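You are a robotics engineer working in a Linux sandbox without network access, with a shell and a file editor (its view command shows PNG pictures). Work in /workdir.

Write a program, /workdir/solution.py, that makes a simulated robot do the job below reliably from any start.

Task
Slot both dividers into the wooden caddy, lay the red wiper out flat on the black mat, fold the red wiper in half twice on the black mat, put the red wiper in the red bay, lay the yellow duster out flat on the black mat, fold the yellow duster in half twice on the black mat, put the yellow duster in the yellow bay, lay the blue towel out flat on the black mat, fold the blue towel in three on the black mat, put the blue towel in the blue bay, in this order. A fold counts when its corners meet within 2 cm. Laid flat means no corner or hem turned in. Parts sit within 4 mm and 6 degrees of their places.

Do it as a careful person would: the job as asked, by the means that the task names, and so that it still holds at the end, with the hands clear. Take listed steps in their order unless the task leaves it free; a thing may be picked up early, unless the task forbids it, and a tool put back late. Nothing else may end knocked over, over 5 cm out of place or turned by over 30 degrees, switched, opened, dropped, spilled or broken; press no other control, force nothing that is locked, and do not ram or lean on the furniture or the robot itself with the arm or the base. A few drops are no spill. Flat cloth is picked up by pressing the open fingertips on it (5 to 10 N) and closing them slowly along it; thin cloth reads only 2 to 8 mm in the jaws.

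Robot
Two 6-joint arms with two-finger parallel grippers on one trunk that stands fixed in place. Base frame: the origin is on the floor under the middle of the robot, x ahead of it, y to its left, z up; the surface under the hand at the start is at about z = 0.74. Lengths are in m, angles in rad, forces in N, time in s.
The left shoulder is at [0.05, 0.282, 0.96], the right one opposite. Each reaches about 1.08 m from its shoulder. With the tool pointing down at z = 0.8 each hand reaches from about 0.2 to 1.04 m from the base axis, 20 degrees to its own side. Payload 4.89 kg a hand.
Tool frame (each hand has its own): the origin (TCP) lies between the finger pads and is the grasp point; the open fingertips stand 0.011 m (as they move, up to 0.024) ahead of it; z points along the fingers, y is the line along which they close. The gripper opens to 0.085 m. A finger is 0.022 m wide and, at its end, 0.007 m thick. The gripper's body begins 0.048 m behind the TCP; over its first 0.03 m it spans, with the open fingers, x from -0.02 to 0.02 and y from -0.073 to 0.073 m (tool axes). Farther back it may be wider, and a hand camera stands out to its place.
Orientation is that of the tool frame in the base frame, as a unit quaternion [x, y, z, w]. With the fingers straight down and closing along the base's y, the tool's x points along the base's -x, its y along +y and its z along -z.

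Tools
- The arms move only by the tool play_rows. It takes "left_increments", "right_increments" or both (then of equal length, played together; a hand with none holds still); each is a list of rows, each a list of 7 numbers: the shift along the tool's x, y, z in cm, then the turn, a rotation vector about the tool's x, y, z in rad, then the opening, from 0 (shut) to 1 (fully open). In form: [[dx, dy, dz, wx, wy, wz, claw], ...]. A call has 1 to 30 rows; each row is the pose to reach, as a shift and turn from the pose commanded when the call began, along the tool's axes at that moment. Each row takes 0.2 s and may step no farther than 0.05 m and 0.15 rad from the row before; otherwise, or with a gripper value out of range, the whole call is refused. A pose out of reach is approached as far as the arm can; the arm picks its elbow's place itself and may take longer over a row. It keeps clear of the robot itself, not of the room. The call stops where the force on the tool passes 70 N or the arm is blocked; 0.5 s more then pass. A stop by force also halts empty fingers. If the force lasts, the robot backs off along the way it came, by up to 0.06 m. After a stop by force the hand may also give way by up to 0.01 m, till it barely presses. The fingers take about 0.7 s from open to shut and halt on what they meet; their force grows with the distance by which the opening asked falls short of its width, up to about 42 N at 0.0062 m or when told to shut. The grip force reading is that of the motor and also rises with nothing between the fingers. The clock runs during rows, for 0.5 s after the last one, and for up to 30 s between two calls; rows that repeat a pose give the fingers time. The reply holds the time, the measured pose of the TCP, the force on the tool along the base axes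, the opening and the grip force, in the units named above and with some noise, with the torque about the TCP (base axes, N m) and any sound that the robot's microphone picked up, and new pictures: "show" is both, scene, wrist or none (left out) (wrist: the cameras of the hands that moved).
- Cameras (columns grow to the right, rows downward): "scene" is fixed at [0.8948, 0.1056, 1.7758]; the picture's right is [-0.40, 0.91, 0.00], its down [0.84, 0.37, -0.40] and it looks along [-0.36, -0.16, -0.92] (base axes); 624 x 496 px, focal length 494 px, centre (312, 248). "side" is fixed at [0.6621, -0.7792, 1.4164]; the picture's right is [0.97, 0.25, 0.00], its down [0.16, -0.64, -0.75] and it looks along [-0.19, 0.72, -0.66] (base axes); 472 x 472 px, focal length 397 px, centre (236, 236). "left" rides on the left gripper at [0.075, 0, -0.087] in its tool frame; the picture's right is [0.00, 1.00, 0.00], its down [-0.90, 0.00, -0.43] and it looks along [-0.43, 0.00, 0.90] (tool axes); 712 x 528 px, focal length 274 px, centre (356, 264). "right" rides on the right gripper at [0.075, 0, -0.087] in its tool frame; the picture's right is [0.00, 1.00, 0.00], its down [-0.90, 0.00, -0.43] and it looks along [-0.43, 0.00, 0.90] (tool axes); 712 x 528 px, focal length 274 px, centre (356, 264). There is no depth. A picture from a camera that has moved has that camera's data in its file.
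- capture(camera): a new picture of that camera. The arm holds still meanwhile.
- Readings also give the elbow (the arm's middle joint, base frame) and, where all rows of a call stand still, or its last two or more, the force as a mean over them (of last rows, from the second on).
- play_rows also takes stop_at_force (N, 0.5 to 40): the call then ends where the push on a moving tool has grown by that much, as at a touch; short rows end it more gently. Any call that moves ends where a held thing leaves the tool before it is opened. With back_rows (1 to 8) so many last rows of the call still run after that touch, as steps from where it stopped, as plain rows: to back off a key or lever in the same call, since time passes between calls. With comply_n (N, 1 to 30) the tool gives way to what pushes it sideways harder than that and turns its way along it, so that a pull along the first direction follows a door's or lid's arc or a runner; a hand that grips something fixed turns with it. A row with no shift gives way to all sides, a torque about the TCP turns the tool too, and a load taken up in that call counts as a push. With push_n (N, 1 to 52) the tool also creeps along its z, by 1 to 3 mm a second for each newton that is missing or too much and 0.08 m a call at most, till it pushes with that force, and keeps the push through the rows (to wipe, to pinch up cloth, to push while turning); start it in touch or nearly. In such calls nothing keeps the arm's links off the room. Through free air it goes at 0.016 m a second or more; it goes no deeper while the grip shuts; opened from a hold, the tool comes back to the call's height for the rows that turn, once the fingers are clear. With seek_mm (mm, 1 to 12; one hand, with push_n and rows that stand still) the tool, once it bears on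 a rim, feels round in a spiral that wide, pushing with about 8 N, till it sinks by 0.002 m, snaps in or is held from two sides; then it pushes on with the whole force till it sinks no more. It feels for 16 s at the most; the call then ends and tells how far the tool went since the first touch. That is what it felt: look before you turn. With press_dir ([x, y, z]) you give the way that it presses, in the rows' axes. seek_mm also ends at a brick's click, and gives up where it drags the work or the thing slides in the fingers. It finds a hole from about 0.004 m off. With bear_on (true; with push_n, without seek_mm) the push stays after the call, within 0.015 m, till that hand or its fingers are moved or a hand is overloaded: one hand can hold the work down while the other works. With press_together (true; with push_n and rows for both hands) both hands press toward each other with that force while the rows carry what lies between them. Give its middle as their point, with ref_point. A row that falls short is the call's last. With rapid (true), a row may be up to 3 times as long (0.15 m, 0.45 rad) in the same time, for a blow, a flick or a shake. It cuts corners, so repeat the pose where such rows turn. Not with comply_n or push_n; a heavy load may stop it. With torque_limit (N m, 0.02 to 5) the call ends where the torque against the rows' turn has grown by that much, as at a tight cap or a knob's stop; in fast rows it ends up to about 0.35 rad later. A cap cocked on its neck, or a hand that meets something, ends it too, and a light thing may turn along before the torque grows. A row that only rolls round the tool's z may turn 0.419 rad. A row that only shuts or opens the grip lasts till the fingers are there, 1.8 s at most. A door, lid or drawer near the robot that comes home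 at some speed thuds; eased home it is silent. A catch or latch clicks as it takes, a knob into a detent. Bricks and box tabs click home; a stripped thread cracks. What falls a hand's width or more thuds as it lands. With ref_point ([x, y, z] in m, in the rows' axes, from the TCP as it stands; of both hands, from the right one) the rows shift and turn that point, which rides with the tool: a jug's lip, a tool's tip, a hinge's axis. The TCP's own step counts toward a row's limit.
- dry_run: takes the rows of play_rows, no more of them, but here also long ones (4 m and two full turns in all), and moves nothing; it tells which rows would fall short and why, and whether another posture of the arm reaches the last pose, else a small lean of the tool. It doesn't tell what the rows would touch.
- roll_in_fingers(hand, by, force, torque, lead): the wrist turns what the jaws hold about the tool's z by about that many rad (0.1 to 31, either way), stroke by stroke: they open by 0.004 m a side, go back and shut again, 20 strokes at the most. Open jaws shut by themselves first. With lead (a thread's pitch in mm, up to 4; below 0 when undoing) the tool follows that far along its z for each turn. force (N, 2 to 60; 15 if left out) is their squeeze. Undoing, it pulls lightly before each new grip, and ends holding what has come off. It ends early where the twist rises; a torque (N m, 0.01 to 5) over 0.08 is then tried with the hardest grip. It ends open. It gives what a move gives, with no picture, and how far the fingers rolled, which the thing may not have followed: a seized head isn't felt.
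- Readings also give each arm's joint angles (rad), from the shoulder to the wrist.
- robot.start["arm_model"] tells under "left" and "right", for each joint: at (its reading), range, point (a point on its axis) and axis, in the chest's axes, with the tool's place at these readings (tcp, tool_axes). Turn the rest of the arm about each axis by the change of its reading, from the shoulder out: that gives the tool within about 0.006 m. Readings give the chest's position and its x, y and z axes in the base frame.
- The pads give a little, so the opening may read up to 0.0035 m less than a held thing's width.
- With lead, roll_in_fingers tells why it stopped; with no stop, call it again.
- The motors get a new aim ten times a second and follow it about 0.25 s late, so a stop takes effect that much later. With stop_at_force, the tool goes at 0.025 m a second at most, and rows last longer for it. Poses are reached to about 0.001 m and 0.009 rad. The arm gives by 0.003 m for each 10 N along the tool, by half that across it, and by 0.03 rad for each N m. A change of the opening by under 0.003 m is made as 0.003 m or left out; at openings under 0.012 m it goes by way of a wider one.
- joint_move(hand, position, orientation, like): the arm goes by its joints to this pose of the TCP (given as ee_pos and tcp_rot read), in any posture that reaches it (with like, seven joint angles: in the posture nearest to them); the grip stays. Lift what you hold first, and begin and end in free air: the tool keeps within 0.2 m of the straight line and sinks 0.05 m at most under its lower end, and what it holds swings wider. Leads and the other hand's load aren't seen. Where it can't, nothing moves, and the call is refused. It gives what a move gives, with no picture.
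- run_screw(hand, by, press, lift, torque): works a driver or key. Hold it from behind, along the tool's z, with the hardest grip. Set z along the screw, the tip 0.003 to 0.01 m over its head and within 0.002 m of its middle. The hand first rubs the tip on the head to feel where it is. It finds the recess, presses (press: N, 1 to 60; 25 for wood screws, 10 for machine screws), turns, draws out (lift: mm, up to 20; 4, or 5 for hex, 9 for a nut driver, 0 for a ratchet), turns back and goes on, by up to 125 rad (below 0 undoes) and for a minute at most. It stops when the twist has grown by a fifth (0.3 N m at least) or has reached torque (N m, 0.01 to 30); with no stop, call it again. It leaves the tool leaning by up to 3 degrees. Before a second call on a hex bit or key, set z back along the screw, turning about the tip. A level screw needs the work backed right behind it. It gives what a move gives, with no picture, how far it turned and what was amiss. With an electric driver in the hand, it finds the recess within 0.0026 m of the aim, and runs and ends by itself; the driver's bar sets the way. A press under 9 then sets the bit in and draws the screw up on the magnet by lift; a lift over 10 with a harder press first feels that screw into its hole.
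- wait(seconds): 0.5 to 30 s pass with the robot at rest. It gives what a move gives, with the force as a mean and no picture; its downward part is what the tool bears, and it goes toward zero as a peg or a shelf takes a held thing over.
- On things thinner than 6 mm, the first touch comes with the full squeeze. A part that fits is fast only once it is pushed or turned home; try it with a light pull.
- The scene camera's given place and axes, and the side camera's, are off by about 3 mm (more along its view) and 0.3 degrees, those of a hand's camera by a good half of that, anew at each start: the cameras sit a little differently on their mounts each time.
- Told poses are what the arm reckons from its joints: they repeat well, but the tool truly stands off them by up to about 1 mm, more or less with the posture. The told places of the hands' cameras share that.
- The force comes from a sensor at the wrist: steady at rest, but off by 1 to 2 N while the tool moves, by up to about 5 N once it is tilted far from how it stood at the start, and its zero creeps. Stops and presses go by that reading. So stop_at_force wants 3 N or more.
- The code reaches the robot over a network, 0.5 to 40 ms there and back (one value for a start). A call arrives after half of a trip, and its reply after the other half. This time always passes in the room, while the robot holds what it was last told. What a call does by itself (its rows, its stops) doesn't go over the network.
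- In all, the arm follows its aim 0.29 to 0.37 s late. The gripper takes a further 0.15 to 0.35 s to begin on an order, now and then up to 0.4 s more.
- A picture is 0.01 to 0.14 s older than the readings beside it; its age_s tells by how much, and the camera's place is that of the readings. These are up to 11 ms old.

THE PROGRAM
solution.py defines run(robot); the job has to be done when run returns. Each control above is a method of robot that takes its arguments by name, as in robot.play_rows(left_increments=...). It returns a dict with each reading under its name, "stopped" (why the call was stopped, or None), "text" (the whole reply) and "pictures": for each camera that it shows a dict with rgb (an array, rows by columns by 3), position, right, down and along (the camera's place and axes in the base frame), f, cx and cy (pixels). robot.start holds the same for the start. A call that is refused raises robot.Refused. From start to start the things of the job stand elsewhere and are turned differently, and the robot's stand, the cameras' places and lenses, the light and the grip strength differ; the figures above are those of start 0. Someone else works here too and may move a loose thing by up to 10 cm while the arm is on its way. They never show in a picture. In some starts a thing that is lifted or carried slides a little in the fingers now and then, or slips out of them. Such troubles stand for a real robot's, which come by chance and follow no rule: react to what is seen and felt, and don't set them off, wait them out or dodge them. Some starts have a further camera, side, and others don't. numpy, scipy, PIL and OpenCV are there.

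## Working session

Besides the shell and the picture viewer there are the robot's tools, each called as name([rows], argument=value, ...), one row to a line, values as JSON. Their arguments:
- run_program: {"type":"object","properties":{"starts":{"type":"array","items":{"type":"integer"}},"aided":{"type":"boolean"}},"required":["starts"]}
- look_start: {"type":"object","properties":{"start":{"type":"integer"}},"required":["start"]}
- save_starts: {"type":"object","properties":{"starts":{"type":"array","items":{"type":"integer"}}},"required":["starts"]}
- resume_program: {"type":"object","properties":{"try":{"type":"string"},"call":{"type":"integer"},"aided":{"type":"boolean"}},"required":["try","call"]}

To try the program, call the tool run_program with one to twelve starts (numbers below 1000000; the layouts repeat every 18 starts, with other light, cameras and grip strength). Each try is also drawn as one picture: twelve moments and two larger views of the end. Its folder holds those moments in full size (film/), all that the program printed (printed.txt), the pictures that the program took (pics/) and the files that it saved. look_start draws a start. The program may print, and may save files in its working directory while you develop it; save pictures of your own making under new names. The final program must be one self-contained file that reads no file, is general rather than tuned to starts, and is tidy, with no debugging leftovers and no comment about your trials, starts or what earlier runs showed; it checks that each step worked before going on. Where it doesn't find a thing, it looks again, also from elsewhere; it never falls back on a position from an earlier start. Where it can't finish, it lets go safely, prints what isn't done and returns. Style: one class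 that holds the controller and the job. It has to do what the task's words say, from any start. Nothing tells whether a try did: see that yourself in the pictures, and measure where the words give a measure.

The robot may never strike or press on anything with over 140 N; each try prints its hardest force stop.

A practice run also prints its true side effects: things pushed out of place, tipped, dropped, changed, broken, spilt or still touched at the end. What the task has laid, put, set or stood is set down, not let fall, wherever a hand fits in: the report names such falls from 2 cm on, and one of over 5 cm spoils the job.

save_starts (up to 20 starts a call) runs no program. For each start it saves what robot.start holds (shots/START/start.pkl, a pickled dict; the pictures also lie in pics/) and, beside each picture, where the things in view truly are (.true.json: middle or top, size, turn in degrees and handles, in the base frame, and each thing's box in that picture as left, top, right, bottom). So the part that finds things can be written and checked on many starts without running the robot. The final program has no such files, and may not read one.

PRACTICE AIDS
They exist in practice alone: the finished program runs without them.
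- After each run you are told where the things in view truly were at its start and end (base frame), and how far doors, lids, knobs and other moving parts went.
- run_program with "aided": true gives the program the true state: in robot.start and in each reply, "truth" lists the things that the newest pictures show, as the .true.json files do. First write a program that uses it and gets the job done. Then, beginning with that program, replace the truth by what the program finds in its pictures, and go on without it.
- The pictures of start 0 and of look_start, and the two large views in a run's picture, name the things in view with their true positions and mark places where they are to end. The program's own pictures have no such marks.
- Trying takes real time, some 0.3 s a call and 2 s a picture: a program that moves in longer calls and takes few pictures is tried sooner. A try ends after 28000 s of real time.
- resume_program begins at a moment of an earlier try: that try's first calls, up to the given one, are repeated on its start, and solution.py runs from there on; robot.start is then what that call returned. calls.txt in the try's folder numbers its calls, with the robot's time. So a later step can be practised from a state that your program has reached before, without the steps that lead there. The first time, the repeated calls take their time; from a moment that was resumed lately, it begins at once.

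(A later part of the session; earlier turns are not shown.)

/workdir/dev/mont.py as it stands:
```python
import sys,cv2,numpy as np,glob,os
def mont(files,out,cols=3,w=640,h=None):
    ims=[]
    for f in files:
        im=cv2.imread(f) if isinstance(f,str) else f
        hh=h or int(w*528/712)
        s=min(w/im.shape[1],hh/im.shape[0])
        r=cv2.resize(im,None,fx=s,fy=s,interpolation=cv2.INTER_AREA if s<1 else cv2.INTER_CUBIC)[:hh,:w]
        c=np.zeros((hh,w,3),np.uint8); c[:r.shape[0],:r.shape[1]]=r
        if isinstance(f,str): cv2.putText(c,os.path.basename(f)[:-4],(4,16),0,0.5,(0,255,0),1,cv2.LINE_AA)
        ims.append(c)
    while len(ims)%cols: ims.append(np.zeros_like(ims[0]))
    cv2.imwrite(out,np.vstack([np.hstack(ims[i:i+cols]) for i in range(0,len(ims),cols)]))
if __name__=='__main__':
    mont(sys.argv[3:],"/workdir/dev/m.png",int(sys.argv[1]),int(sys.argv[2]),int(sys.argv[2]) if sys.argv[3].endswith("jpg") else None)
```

```bash
cd /workdir && cat src/x21.py src/e21.py src/fake.py; ls; ls runs 2>/dev/null | tail -5
```

```text
OTHER={'left':'right','right':'left'}
class Air(Dbg):
    def hang_point(s):
        return s.at(np.clip([0.5,0.0],s.mat[:2]-0.12,s.mat[:2]+0.12),1.24)
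    def level(s,hand):
        return s.down(s.heading(s.hang_point()-s.arm_base(hand))-SIDE[hand]*0.1,-1.2)
    def watch(s,hand,z=1.0,back=0.17,side=0.0):
        rot=s.level(hand); u=s.toward(s.yaw(rot))
        return (s.at(s.hang_point()[:2]-u*back+s.left_of(u)*side,z),rot,JAW)
    def silhouette(s,pic,colour,top):
        mask=s.colour_mask(pic['rgb'].astype(np.float32)/255,colour)
        lab,n=ndimage.label(mask); uv=s.project(pic,top-UP*np.arange(0.04,0.2,0.005)[:,None]).astype(int)
        hits=np.concatenate([lab[np.clip(uv[:,1],0,527),np.clip(uv[:,0]+d,0,711)] for d in(-15,0,15)]); hits=hits[hits>0]
        return lab==np.bincount(hits).argmax()
    def ray(s,pic,uv):
        return np.array(pic['position']),s.unit(np.array(pic['along'])+(uv[0]+.5-pic['cx'])/pic['f']*np.array(pic['right'])+(uv[1]+.5-pic['cy'])/pic['f']*np.array(pic['down']))
    def meet(s,rays):
        A=[np.eye(3)-np.outer(d,d) for _,d in rays]
        return np.linalg.solve(sum(A),sum(a@p for a,(p,_) in zip(A,rays)))
    def side_view(s,hand,colour,tag=''):
        pic=s.picture(hand); top=s.pos[OTHER[hand]]; u=s.unit((top-pic['position'])[:2]); r=s.at(-s.left_of(u),0)
        a=np.arange(-0.11,0.1101,0.001); b=np.arange(-0.03,0.4,0.001)
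        im=np.ascontiguousarray(s.sample(pic,top+a[None,:,None]*r-b[:,None,None]*UP)[...,::-1]*255).astype(np.uint8)
        for i,p in enumerate(s.robot.T[NAMES[colour]]['own_corners']):
            d=np.array(p)-pic['position']; q=pic['position']+d*((top-pic['position'])[:2]@u)/(d[:2]@u)-top; P=(int(110+q@r*1000),int(30-q[2]*1000))
            c=(255,255,0) if (np.array(p)-top)[:2]@u<0 else (255,0,255); cv2.circle(im,P,2,c,-1); cv2.putText(im,str(i),P,0,0.5,c,1,cv2.LINE_AA)
        cv2.putText(im,f'{s.robot.n}{s.tag}{tag}',(2,14),0,0.5,(0,255,0),1,cv2.LINE_AA); s.tag=''
        cv2.imwrite(f'h{s.robot.n:03d}.jpg',im); s.note('HANG',hand,top,s.yaw(s.rot[OTHER[hand]]),s.robot.T[NAMES[colour]]['own_corners']); return pic
    def scan(s,holder,colour,n=8):
        o=OTHER[holder]; top=s.hang_point(); mid=s.easy_yaw(holder,top); w=SIDE[holder]
        s.move({holder:[(top,s.down(mid+w*2.7))],o:[s.watch(o)]},turn=0.3,rapid=True)
        for i in range(n):
            s.move({holder:[(top,s.down(mid+w*(2.7-i*5.4/7)))]*3},turn=0.3)
            s.side_view(o,colour)
    def take_lowest(s,holder,colour):
        o=OTHER[holder]; top=s.hang_point(); rays=[]
        for side in(-0.06,0.06):
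            s.move({holder:[(top,s.down(-SIDE[holder]*np.pi/2))]*4,o:[s.watch(o,0.98,0.15,side)]})
            pic=s.side_view(o,colour); v,u=np.nonzero(s.silhouette(pic,colour,top)); low=v>=v.max()-2
            rays.append(s.ray(pic,(u[low].mean(),v.max())))
        p=s.meet(rays); T=np.array(s.robot.T[NAMES[colour]]['own_corners']); s.note('RES low',np.round((p-T[T[:,2].argmin()])*1000),round(top[2]-p[2],3))
        s.take(o,p+UP*0.013+s.rot[o].apply(UP)*-0.005,0.07)
    def take(s,o,p,gap):
        z=s.rot[o].apply(UP); u=s.at(s.unit(z[:2]),0)
        s.move({o:[(p-u*0.07,None,gap),p,p,(None,None,0.0)]}); s.tag+=f' o{s.opening(o)*1000:.1f}'
        h=OTHER[o]; span=np.linalg.norm(s.pos[h]-s.pos[o])-0.03; top=s.hang_point()
        R={k:[] for k in HANDS}
        for f in(0.33,0.66,1):
            a=f*np.pi/2; mid=s.at(top,(s.pos[h][2]+s.pos[o][2])/2*(1-f)+f*1.06); e=np.array([0,SIDE[h]*np.sin(a),np.cos(a)])*max(span,0.17)/2
            R[h].append((mid+e,s.down(-SIDE[h]*np.pi/2))); R[o].append((mid-e,s.down(s.yaw(s.level(o))*(1-f)-f*SIDE[o]*np.pi/2,-1.2*(1-f))))
        s.move(R)
        return {k:dict(point=s.pos[k][:2],yaw=-SIDE[k]*np.pi/2,pitch=0.0,out=np.array([-1.0,0])) for k in HANDS}
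OTHER={'left':'right','right':'left'}
class Air(Dbg):
    def hang_point(s):
        return s.at(np.clip([0.5,0.0],s.mat[:2]-0.12,s.mat[:2]+0.12),1.24)
    def level(s,hand):
        return s.down(s.heading(s.hang_point()-s.arm_base(hand))-SIDE[hand]*0.1,-1.2)
    def watch(s,hand,z=1.0,back=0.17,side=0.0):
        rot=s.level(hand); u=s.toward(s.yaw(rot))
        return (s.at(s.hang_point()[:2]-u*back+s.left_of(u)*side,z),rot,JAW)
    def silhouette(s,pic,colour,top):
        mask=s.colour_mask(pic['rgb'].astype(np.float32)/255,colour)
        lab,n=ndimage.label(mask); uv=s.project(pic,top-UP*np.arange(0.04,0.2,0.005)[:,None]).astype(int)
        hits=np.concatenate([lab[np.clip(uv[:,1],0,527),np.clip(uv[:,0]+d,0,711)] for d in(-15,0,15)]); hits=hits[hits>0]
        return lab==np.bincount(hits).argmax()
    def ray(s,pic,uv):
        return np.array(pic['position']),s.unit(np.array(pic['along'])+(uv[0]+.5-pic['cx'])/pic['f']*np.array(pic['right'])+(uv[1]+.5-pic['cy'])/pic['f']*np.array(pic['down']))
    def meet(s,rays):
        A=[np.eye(3)-np.outer(d,d) for _,d in rays]
        return np.linalg.solve(sum(A),sum(a@p for a,(p,_) in zip(A,rays)))
    def side_view(s,hand,colour,tag=''):
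        pic=s.picture(hand); top=s.pos[OTHER[hand]]; u=s.unit((top-pic['position'])[:2]); r=s.at(-s.left_of(u),0)
        a=np.arange(-0.11,0.1101,0.001); b=np.arange(-0.03,0.4,0.001)
        im=np.ascontiguousarray(s.sample(pic,top+a[None,:,None]*r-b[:,None,None]*UP)[...,::-1]*255).astype(np.uint8)
        for i,p in enumerate(s.robot.T[NAMES[colour]]['own_corners']):
            d=np.array(p)-pic['position']; q=pic['position']+d*((top-pic['position'])[:2]@u)/(d[:2]@u)-top; P=(int(110+q@r*1000),int(30-q[2]*1000))
            c=(255,255,0) if (np.array(p)-top)[:2]@u<0 else (255,0,255); cv2.circle(im,P,2,c,-1); cv2.putText(im,str(i),P,0,0.5,c,1,cv2.LINE_AA)
        cv2.putText(im,f'{s.robot.n}{s.tag}{tag}',(2,14),0,0.5,(0,255,0),1,cv2.LINE_AA); s.tag=''
        cv2.imwrite(f'h{s.robot.n:03d}.jpg',im); s.note('HANG',hand,top,s.yaw(s.rot[OTHER[hand]]),s.robot.T[NAMES[colour]]['own_corners']); return pic
    def scan(s,holder,colour,n=8):
        o=OTHER[holder]; top=s.hang_point(); mid=s.easy_yaw(holder,top); w=SIDE[holder]
        s.move({holder:[(top,s.down(mid+w*2.7))],o:[s.watch(o)]},turn=0.3,rapid=True)
        for i in range(n):
            s.move({holder:[(top,s.down(mid+w*(2.7-i*5.4/7)))]*3},turn=0.3)
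            s.side_view(o,colour)
    def take_lowest(s,holder,colour):
        o=OTHER[holder]; top=s.hang_point(); rays=[]
        for side in(-0.06,0.06):
            s.move({holder:[(top,s.down(-SIDE[holder]*np.pi/2))]*4,o:[s.watch(o,0.98,0.15,side)]})
            pic=s.side_view(o,colour); v,u=np.nonzero(s.silhouette(pic,colour,top)); low=v>=v.max()-2
            rays.append(s.ray(pic,(u[low].mean(),v.max())))
        p=s.meet(rays); T=np.array(s.robot.T[NAMES[colour]]['own_corners']); s.note('RES low',np.round((p-T[T[:,2].argmin()])*1000),round(top[2]-p[2],3))
        s.take(o,p+UP*0.013+s.rot[o].apply(UP)*-0.005,0.07)
    def take(s,o,p,gap):
        z=s.rot[o].apply(UP); u=s.at(s.unit(z[:2]),0)
        s.move({o:[(p-u*0.07,None,gap),p,p,(None,None,0.0)]}); s.tag+=f' o{s.opening(o)*1000:.1f}'
        h=OTHER[o]; span=np.linalg.norm(s.pos[h]-s.pos[o])-0.03; top=s.hang_point()
        R={k:[] for k in HANDS}
        for f in(0.33,0.66,1):
            a=f*np.pi/2; mid=s.at(top,(s.pos[h][2]+s.pos[o][2])/2*(1-f)+f*1.06); e=np.array([0,SIDE[h]*np.sin(a),np.cos(a)])*max(span,0.17)/2
            R[h].append((mid+e,s.down(-SIDE[h]*np.pi/2))); R[o].append((mid-e,s.down(s.yaw(s.level(o))*(1-f)-f*SIDE[o]*np.pi/2,-1.2*(1-f))))
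        s.move(R)
        return {k:dict(point=s.pos[k][:2],yaw=-SIDE[k]*np.pi/2,pitch=0.0,out=np.array([-1.0,0])) for k in HANDS}
def run(robot):
    k=startno(robot); r=Rec(robot); s=Air(r); s.mat=np.array(r.T['black mat']['top']); s.missed=[]
    colour=['red','yellow','blue'][k%3]
    try:
        c=s.look_at_cloth(colour,np.array(r.T[NAMES[colour]]['centre'])[:2])
        s.hem_grip=lambda c,side:CaddyJob.hem_grip(c,side,0.026)
        g=s.first_grip(c,s.corners(c)); s.mark('S',[g]); s.pinch({'left':g},0.038)
        s.go("left", s.pos["left"] + s.at(s.unit(s.mat[:2] - g["point"]) * 0.1, 0.28))
        s.go('left',s.hang_point(),s.down(-np.pi/2))
        s.take_lowest('left',colour)
        s.move({'left':[(None,None,0.05),s.pos['left']+[0,0.1,0.03]]})
        s.scan('right',colour)
        grips=s.take_lowest('right',colour) or {k:dict(point=s.pos[k][:2],yaw=-SIDE[k]*np.pi/2,pitch=0.0,out=np.array([-1.0,0])) for k in HANDS}
        s.lift_pair=lambda g,x,h:(s.carry(g,0.25,[(x,h)]),(g,0.25))[1]
        s.spread_out(grips,-1); s.look_at_cloth(colour)
    except Exception: r.log(traceback.format_exc())
# offline smoke test: kinematic fake robot that returns stored pictures
import sys,pickle,glob,os,random,numpy as np,cv2
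from scipy.spatial.transform import Rotation as R
sys.path.insert(0,'/workdir'); os.makedirs('/tmp/f',exist_ok=True); os.chdir('/tmp/f')
import solution, json
class F:
    class Refused(Exception): pass
    def __init__(s,k,files):
        s.start=pickle.load(open(f'/workdir/shots/{k}/start.pkl','rb')); s.start['truth']=json.load(open(f'/workdir/shots/{k}/pics/000_scene.true.json'))['things']; s.st=dict(s.start); s.st.pop('pictures'); s.files=files; s.i=0
    def play_rows(s,**kw):
        for h in('left','right'):
            rows=kw.get(h+'_increments')
            if not rows: continue
            assert 1<=len(rows)<=30; a=np.vstack([np.zeros(7),rows]); m=3 if kw.get('rapid') else 1
            assert np.linalg.norm(np.diff(a[:,:3],axis=0),axis=1).max()<=5*m+1e-6, 'step'
            rs=R.from_rotvec(a[:,3:6]); assert (rs[:-1].inv()*rs[1:]).magnitude().max()<=0.15*m,'turn'
            assert a[:,6].min()>=0 and a[:,6].max()<=1
            r=R.from_quat(s.st[h+'_tcp_rot']); s.st[h+'_ee_pos']=np.round(s.st[h+'_ee_pos']+r.apply(a[-1,:3])/100,4).tolist(); s.st[h+'_tcp_rot']=(r*rs[-1]).as_quat().tolist(); s.st[h+'_opening']=max(0.002,a[-1,6]*0.085); n=len(rows)
        s.st['clock']+=0.5+0.2*n; s.st['stopped']=None; s.st['text']=''
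        return dict(s.st)
    def capture(s,camera):
        d=pickle.load(open(s.files[s.i%len(s.files)],'rb')); s.i+=1; p=d['pic']; p['rgb']=cv2.imdecode(p['rgb'],1); return {'pictures':{camera:p},'truth':d['truth']}
for run in sys.argv[1:]:
    solution.run(F(int(run.split('start')[1])%18,sorted(glob.glob(f'/workdir/runs/{run}/c*.pkl'))))
    print(run,''.join(l[4:-1][:150]+'; ' if l.startswith('  * ') else l for l in open('log.txt') if not l.startswith(('#','  * truth','  * FLAT','  * pull','  * SEE'))))
dev
pics
runs
shots
solution.py
src
start0
021_start1
021_start2
021_start3
021_start4
021_start6
```

```bash
cd /workdir && cat dev/rows.py dev/hang.py dev/show.py dev/sum.py && python3 dev/hang.py 021:0,1,2,3,4 300 0 10; ls runs/021_start1
```

```text
import sys,glob,cv2,numpy as np
sys.path.insert(0,'/workdir/dev')
from mont import mont
a=sys.argv[1].split(':'); runs=sorted(glob.glob('/workdir/runs/'+a[0]+'*'),key=lambda r:int(r.split('start')[1])); runs=[r for r in runs if len(a)<2 or r.split('start')[1] in a[1].split(',')]; n=int(sys.argv[2]); skip=int(sys.argv[3]) if len(sys.argv)>3 else 0
ims=[]
for r in runs:
    f=sorted(glob.glob(r+'/v*.jpg')); f=f[skip:skip+n] if skip>=0 else f[-n:]
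    row=[]
    for x in f:
        im=cv2.imread(x); c=im[110:-110,110:-110].copy(); c[:32]=im[18:50,:c.shape[1]]; row.append(c)
    ims+=row+[np.zeros((9,9,3),np.uint8)]*(n-len(f))
mont(ims,'/workdir/dev/m.png',n,min(300,1980//n),min(300,1980//n))
import sys,glob,cv2,numpy as np
a=sys.argv[1].split(':'); runs=sorted(glob.glob('/workdir/runs/'+a[0]+'*'),key=lambda r:int(r.split('start')[1])); runs=[r for r in runs if len(a)<2 or r.split('start')[1] in a[1].split(',')]
H=int(sys.argv[2]); lo,hi=(int(sys.argv[3]),int(sys.argv[4])) if len(sys.argv)>4 else (0,9999); rows=[]
for r in runs:
    row=[]
    for f in sorted(glob.glob(r+'/[hv]*.jpg'),key=lambda f:int(f.split('/')[-1][1:-4])):
        if not lo<=int(f.split('/')[-1][1:-4])<=hi: continue
        im=cv2.imread(f)
        if f.split('/')[-1][0]=='v': c=im[110:-110,110:-110].copy(); c[:32]=im[18:50,:c.shape[1]]; im=c
        im=cv2.resize(im,(int(im.shape[1]*H/im.shape[0]),H),interpolation=cv2.INTER_AREA)
        if sum(x.shape[1] for x in row)+im.shape[1]>1990: rows.append(np.hstack(row)); row=[]
        row.append(im)
    if row: rows.append(np.hstack(row))
W=max(r.shape[1] for r in rows)
cv2.imwrite('/workdir/dev/m.png',np.vstack([cv2.copyMakeBorder(r,0,2,0,W-r.shape[1],0) for r in rows]))
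import sys,glob,os,re,pickle,cv2,numpy as np
sys.path.insert(0,'/workdir/dev')
from mont import mont
# show.py run cols width [from to] [kinds]
run=sorted(glob.glob('/workdir/runs/'+sys.argv[1]))[-1]
lo,hi=(int(sys.argv[4]),int(sys.argv[5])) if len(sys.argv)>5 else (0,9999)
only=sys.argv[6] if len(sys.argv)>6 else ''
ims=[]
for f in sorted(glob.glob(run+'/c*.pkl')):
    n=int(re.search(r'/c(\d+)_',f).group(1))
    if not lo<=n<=hi: continue
    v=f'{run}/v{n:03d}.jpg'
    if os.path.exists(v) and only!='raw': ims.append(cv2.imread(v)[90:-90,90:-90].copy())
    elif only!='v': ims.append(cv2.imdecode(pickle.load(open(f,'rb'))['pic']['rgb'],1)[...,::-1].copy())
    else: continue
    h,w=ims[-1].shape[:2]
    if w>h and only!='raw': ims[-1]=ims[-1][:,(w-h)//2:(w+h)//2].copy()
    cv2.putText(ims[-1],os.path.basename(f)[1:-4],(5,25),0,0.8,(0,255,0),2,cv2.LINE_AA)
mont(ims,'/workdir/dev/m.png',int(sys.argv[2]),int(sys.argv[3]),int(sys.argv[3]) if only!='raw' else None)
import sys,glob
for r in sorted(glob.glob('/workdir/runs/'+sys.argv[1]+'*'),key=lambda r:int(r.split('start')[1])):
    out=[]
    for l in open(r+'/log.txt'):
        l=l.rstrip()
        if l.startswith('  * SEE'): out.append(' '.join(w for w in l.split()[3:] if w[0]!='A' or '%' not in l))
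        elif l.startswith('  * ACT'): out.append('|'+l[8:])
        elif l.startswith(('  * TROUBLE','  * RES')): out.append('['+l[4:130]+']')
        elif not l.startswith(('#','  *')): out.append(l[:150])
    print(r.split('start')[1]+':',' '.join(out))
c002_left.pkl
c009_right.pkl
c011_right.pkl
c017_left.pkl
c019_left.pkl
c021_left.pkl
c023_left.pkl
c025_left.pkl
c027_left.pkl
c029_left.pkl
c031_left.pkl
calls.txt
film
film.png
h009.jpg
h011.jpg
h017.jpg
h019.jpg
h021.jpg
h023.jpg
h025.jpg
h027.jpg
h029.jpg
h031.jpg
log.txt
pics
printed.txt
solution.py
v002.jpg
```

View /workdir/dev/m.png

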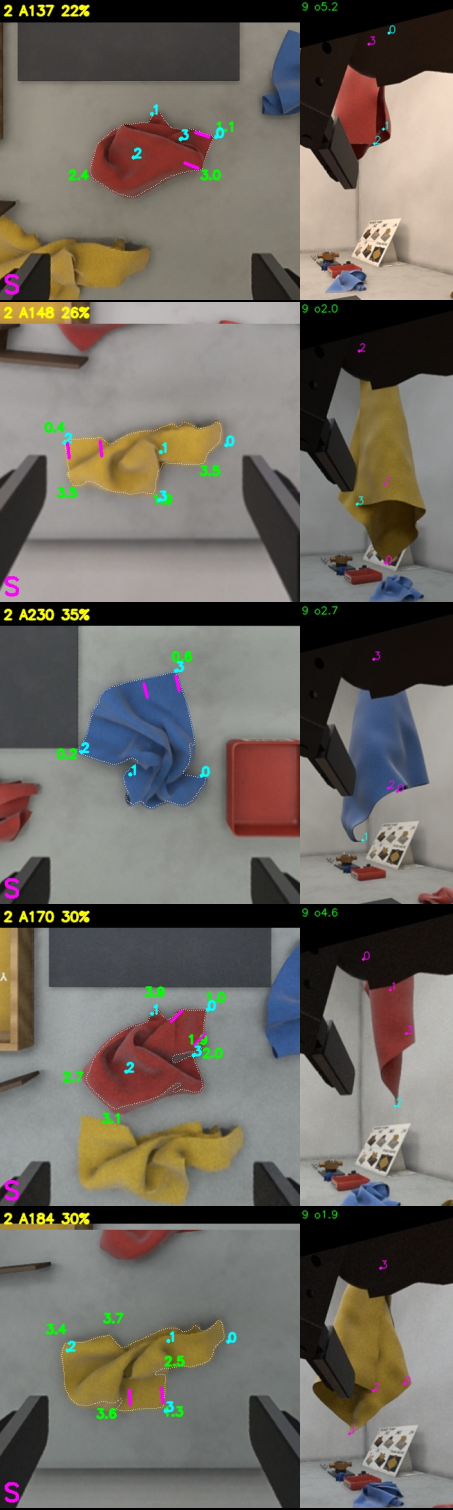

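View /workdir/start0/pics/000_scene.png

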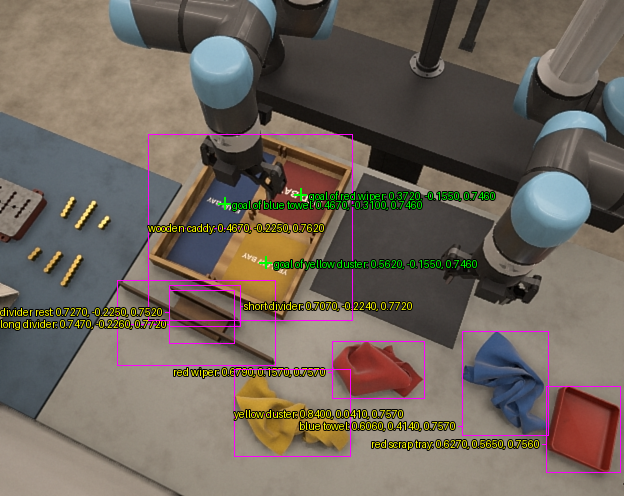

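```bash
cd /workdir && ls runs | grep 012; python3 dev/rows.py '012' 9 0; cat dev/x4.py | head -120
```

```text
012_start0
012_start1
012_start11
012_start2
012_start3
012_start4
012_start5
012_start6
012_start7
012_start9
import itertools
class Z(X):
    var='A'; svar='A'; g0=0.035; shake=False; last=()
    def grip(s,point,u,var,final,pitch=0.0):
        return dict(p=np.array(point),u=s.heading(u),off=0 if var=='A' else np.pi/2,final=final,pitch=pitch)
    def options(s,h,g,end):
        out=[]
        for k in range(-3,4):
            y0=g['u']+g['off']+k*np.pi; t=s.wrap(g['final']-g['u'])
            for t in (t,t-np.sign(t)*2*np.pi):
                if abs(y0-s.easy_yaw(h,g['p']))<2.9 and abs(t)<4 and all(abs(y0+t-s.easy_yaw(h,e))<2.95 for e in end):
                    out.append((abs(t)+0.3*abs(y0-s.easy_yaw(h,g['p'])),y0,y0+t))
        return sorted(out)
    def plan(s,grips,d):
        m=s.mat; ends={h:[m[:2]+[x,SIDE[h]*d/2] for x in(-0.15,0.2)] for h in grips}; best=None
        for combo in itertools.product(*[s.options(h,grips[h],ends[h]) for h in HANDS]):
            gap=min(s.clearance({h:s.tip(grips[h]['p']*(1-f)+f*(m[:2]+[0,SIDE[h]*d/2]),0.745+0.2*f,o[1]*(1-f)+f*o[2]) for h,o in zip(HANDS,combo)}) for f in np.linspace(0,1,7))
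            cost=sum(o[0] for o in combo)
            if gap>0.02 and (best is None or cost<best[0]): best=(cost,combo)
        if best is None: return None
        for h,o in zip(HANDS,best[1]): grips[h]['y0'],grips[h]['y1']=o[1:]
        return best[0]
    def pinch(s,grips,z,gap=None,F=6):
        gap=gap or s.g0; s.G=grips
        s.move({h:[s.tip(g['p'],z+0.07,g['y0'],g['pitch'],gap),s.tip(g['p'],z+0.005,g['y0'],g['pitch'])] for h,g in grips.items()})
        o={}; h0=list(grips)[0]
        if grips[h0]['pitch']: o['press_dir']=s.rot[h0].inv().apply(-UP).tolist()
        sh=lambda g:s.at(s.toward(g['u'])*gap*0.45*(len(grips)>1 or g['off']>0),0)
        s.play({h:[(s.pos[h]+sh(g)*f,s.rot[h],gap*(1-f)) for f in [0,0,0,0,.25,.5,.75,1,1]] for h,g in grips.items()},push_n=F,**o)
        s.move({h:[s.pos[h]+UP*0.025] for h in grips})
        s.note('PINCH',s.colour,[s.opening(h) for h in grips]); s.ops=' '.join(f'{s.opening(h)*1000:.1f}' for h in grips)
        return all(s.opening(h)>0.0006 for h in grips)
    def release(s,gap=None):
        gap=gap or s.g0; G=s.G
        sh=lambda g:s.at(-s.toward(g['final'])*gap*0.45*(len(G)>1 or g['off']>0),0)
        s.play({h:[(s.pos[h]+sh(g)*min(f,1),s.rot[h],gap*f) for f in [0,0,0,0,.25,.5,.75,1,1.25,1.25]] for h,g in G.items()},push_n=5)
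        s.last=[s.pos[h][:2] for h in G]
        s.move({h:[s.at(s.pos[h],0.84)] for h in G})
    def jiggle(s,hands):
        if s.shake: s.play({h:[(s.pos[h]+UP*z,s.rot[h],0) for z in(0.12,0,0.12,0,0.12,0,0)] for h in hands},rapid=True)
    def single(s,k,z,gap=None):
        m=s.mat; h='left'; gap=gap or s.g0
        g=s.grip(k['point']+k['inward']*(0.013+gap/2),k['inward'],s.svar,-np.pi/2)
        ends=[m[:2]+[-0.04,y] for y in(-0.17,0.2)]
        for t in(0,0.15,0.3,0.45,0.6):
            y=s.heading(g['p']-[0.06,0.42])
            if s.wrist(h,*s.tip(g['p'],z+0.07,y,-t)[:2])[3]>0: break
        if t: g.update(pitch=-t,y0=y,y1=-np.pi/2)
        else:
            o=s.options(h,g,ends)
            if not o: g['off']=np.pi/2-g['off']; o=s.options(h,g,ends)
            g['y0'],g['y1']=o[0][1:]
        if not s.pinch({h:g},z,gap): s.let_go([h]); return
        T=lambda y,z:s.tip(m[:2]+[-0.04,y],m[2]+z,g['y1'])
        s.move({h:[s.pos[h]+s.at(s.unit(m[:2]-g['p'])*0.08,0.17),T(-0.16,0.36)]})
        s.jiggle([h])
        s.move({h:[T(0.0,0.22),T(0.17,0.03),T(0.205,0.006)]},step=0.03)
        s.release(gap)
    def dual(s,grips,way,dmax,H,yc):
        m=s.mat
        if not s.pinch(grips,m[2]):
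            for g in grips.values(): g['final']=g['u']
            s.move({h:[s.pos[h]-UP*0.017] for h in grips}); s.release(); s.last=(); return
        d=max(0.165,np.linalg.norm(s.pos['left']-s.pos['right'])-0.01)
        x0=-0.17 if way>0 else 0.22
        W=lambda d,path:{h:[s.tip(m[:2]+[x,SIDE[h]*d/2+yc],m[2]+z,grips[h]['y1']) for x,z in path] for h in HANDS}
        r=s.move(W(d,[(0,0.2),(x0,0.28),(x0,0.28),(x0,0.28)])); pull=lambda:s.force('right')[1]-s.force('left')[1]
        f0=min(pull(),0.5); fs=[round(float(pull()),1)]
        while d<dmax and pull()-f0<1.5 and not r['stopped']:
            d+=0.008; r=s.move(W(d,[(x0,0.28)]*2)); fs.append(round(float(pull()),1))
        s.note('span',d,fs); s.ops+=f' d{d*1000:.0f}'
        d-=0.008
        s.move(W(d,[(x0,0.28)])); s.jiggle(HANDS)
        s.move(W(d,[(x0+way*0.01,H+0.02),(x0+way*0.09,H-0.04),(way*0.07,0.03),(way*0.095,0.006)]),step=0.025)
        s.release()
    def true_corners(s,c):
        T=np.array(s.robot.T[NAMES[s.colour]]['own_corners'])[:,:2]; out=[]
        for k in s.corners(c):
            d=np.sort(np.linalg.norm(T-k['point'],axis=1))
            k['true']=d[0]<0.008 and d[1]>0.04
            k['q']=(0 if k['true'] else 4)+abs(k['angle']-88)/15+20*max(0,0.06-min(k['runs']))
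            out.append(k)
        return out
    def step(s,c,z):
        ks=s.true_corners(c); n=len(c); m=s.mat; acts=[]
        for a,b in itertools.permutations([k for k in ks if k['q']<2.2],2):
            run=(b['index']-a['index'])%n/1000; d=np.linalg.norm(a['point']-b['point'])
            if not 0.17<d<0.295 or run>n/2000 or z<m[2]: continue
            way=1 if b['point'][1]>a['point'][1] else -1
            grips={h:s.grip(k['point']+k['inward']*0.031,k['inward'],s.var,s.heading([-way,-SIDE[h]])) for h,k in zip(HANDS,(b,a) if way>0 else (a,b))}
            cost=s.plan(grips,0.18)
            if cost is None: continue
            held=sum(np.linalg.norm(k['point']-p)<0.05 for k in(a,b) for p in s.last)
            acts.append((a['q']+b['q']+(run-d)*20+0.1*cost+held,grips,way))
        if acts:
            _,grips,way=min(acts,key=lambda a:a[0]); s.draw(c,s.colour,s.ops+' P',[g['p'] for g in grips.values()])
            return s.dual(grips,way,0.32,0.235,0.01)
        for a,b in itertools.permutations(ks,2):
            if np.linalg.norm(a['point']-b['point'])<0.31 or b['q']>2.2: continue
            for j in(0,1):
                if not 0.065<b['runs'][j]: continue
                pb=b['point']+b['sides'][j]*min(b['runs'][j]-0.025,0.13)+b['sides'][1-j]*0.022
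                pa=a['point']+a['inward']*0.031; e=s.unit(pb-pa)
                lefty=pa[1]>pb[1]; nrm=np.array([e[1],-e[0]])*(-1 if lefty else 1)
                way=1 if (pb-b['point'])@nrm>0 else -1
                grips={h:s.grip(p,u,'B',-SIDE[h]*np.pi/2) for h,(p,u) in zip(HANDS,((pa,e),(pb,-e)) if lefty else ((pb,-e),(pa,e)))}
                if s.plan(grips,0.22) is not None: acts.append((-b['runs'][j]+0.01*a['q'],grips,way))
        if acts and s.did!='D':
            s.did='D'
            _,grips,way=min(acts,key=lambda a:a[0]); s.draw(c,s.colour,s.ops+' D',[g['p'] for g in grips.values()])
            return s.dual(grips,way,0.32,0.2,0.03)
        s.did='S'; mid=c.mean(0)
        k=min(ks,key=lambda k:k['q']-15*np.linalg.norm(k['point']-mid)+3*sum(np.linalg.norm(k['point']-p)<0.05 for p in s.last)+20*max(0,np.linalg.norm(k['point']-[0.06,0.42])-0.93))
        s.draw(c,s.colour,s.ops+' S',[k['point']+k['inward']*0.03]); s.single(k,z)
    def unfold(s,colour,rounds):
        r=s.robot; s.colour=colour; s.ops=''; s.did=''
        s.move({h:[s.park(h)] for h in HANDS})
        for i in range(rounds):
            cen=np.array(r.T[NAMES[colour]]['centre'])[:2]; z=s.mat[2]
            if i: s.move({'left':[(s.at(s.mat[:2]+[-0.02,0.02],s.mat[2]+0.33),s.down(0),JAW)],'right':[s.park('right')]}); pic=s.picture('left'); cen=np.array(r.T[NAMES[colour]]['centre'])[:2]
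```

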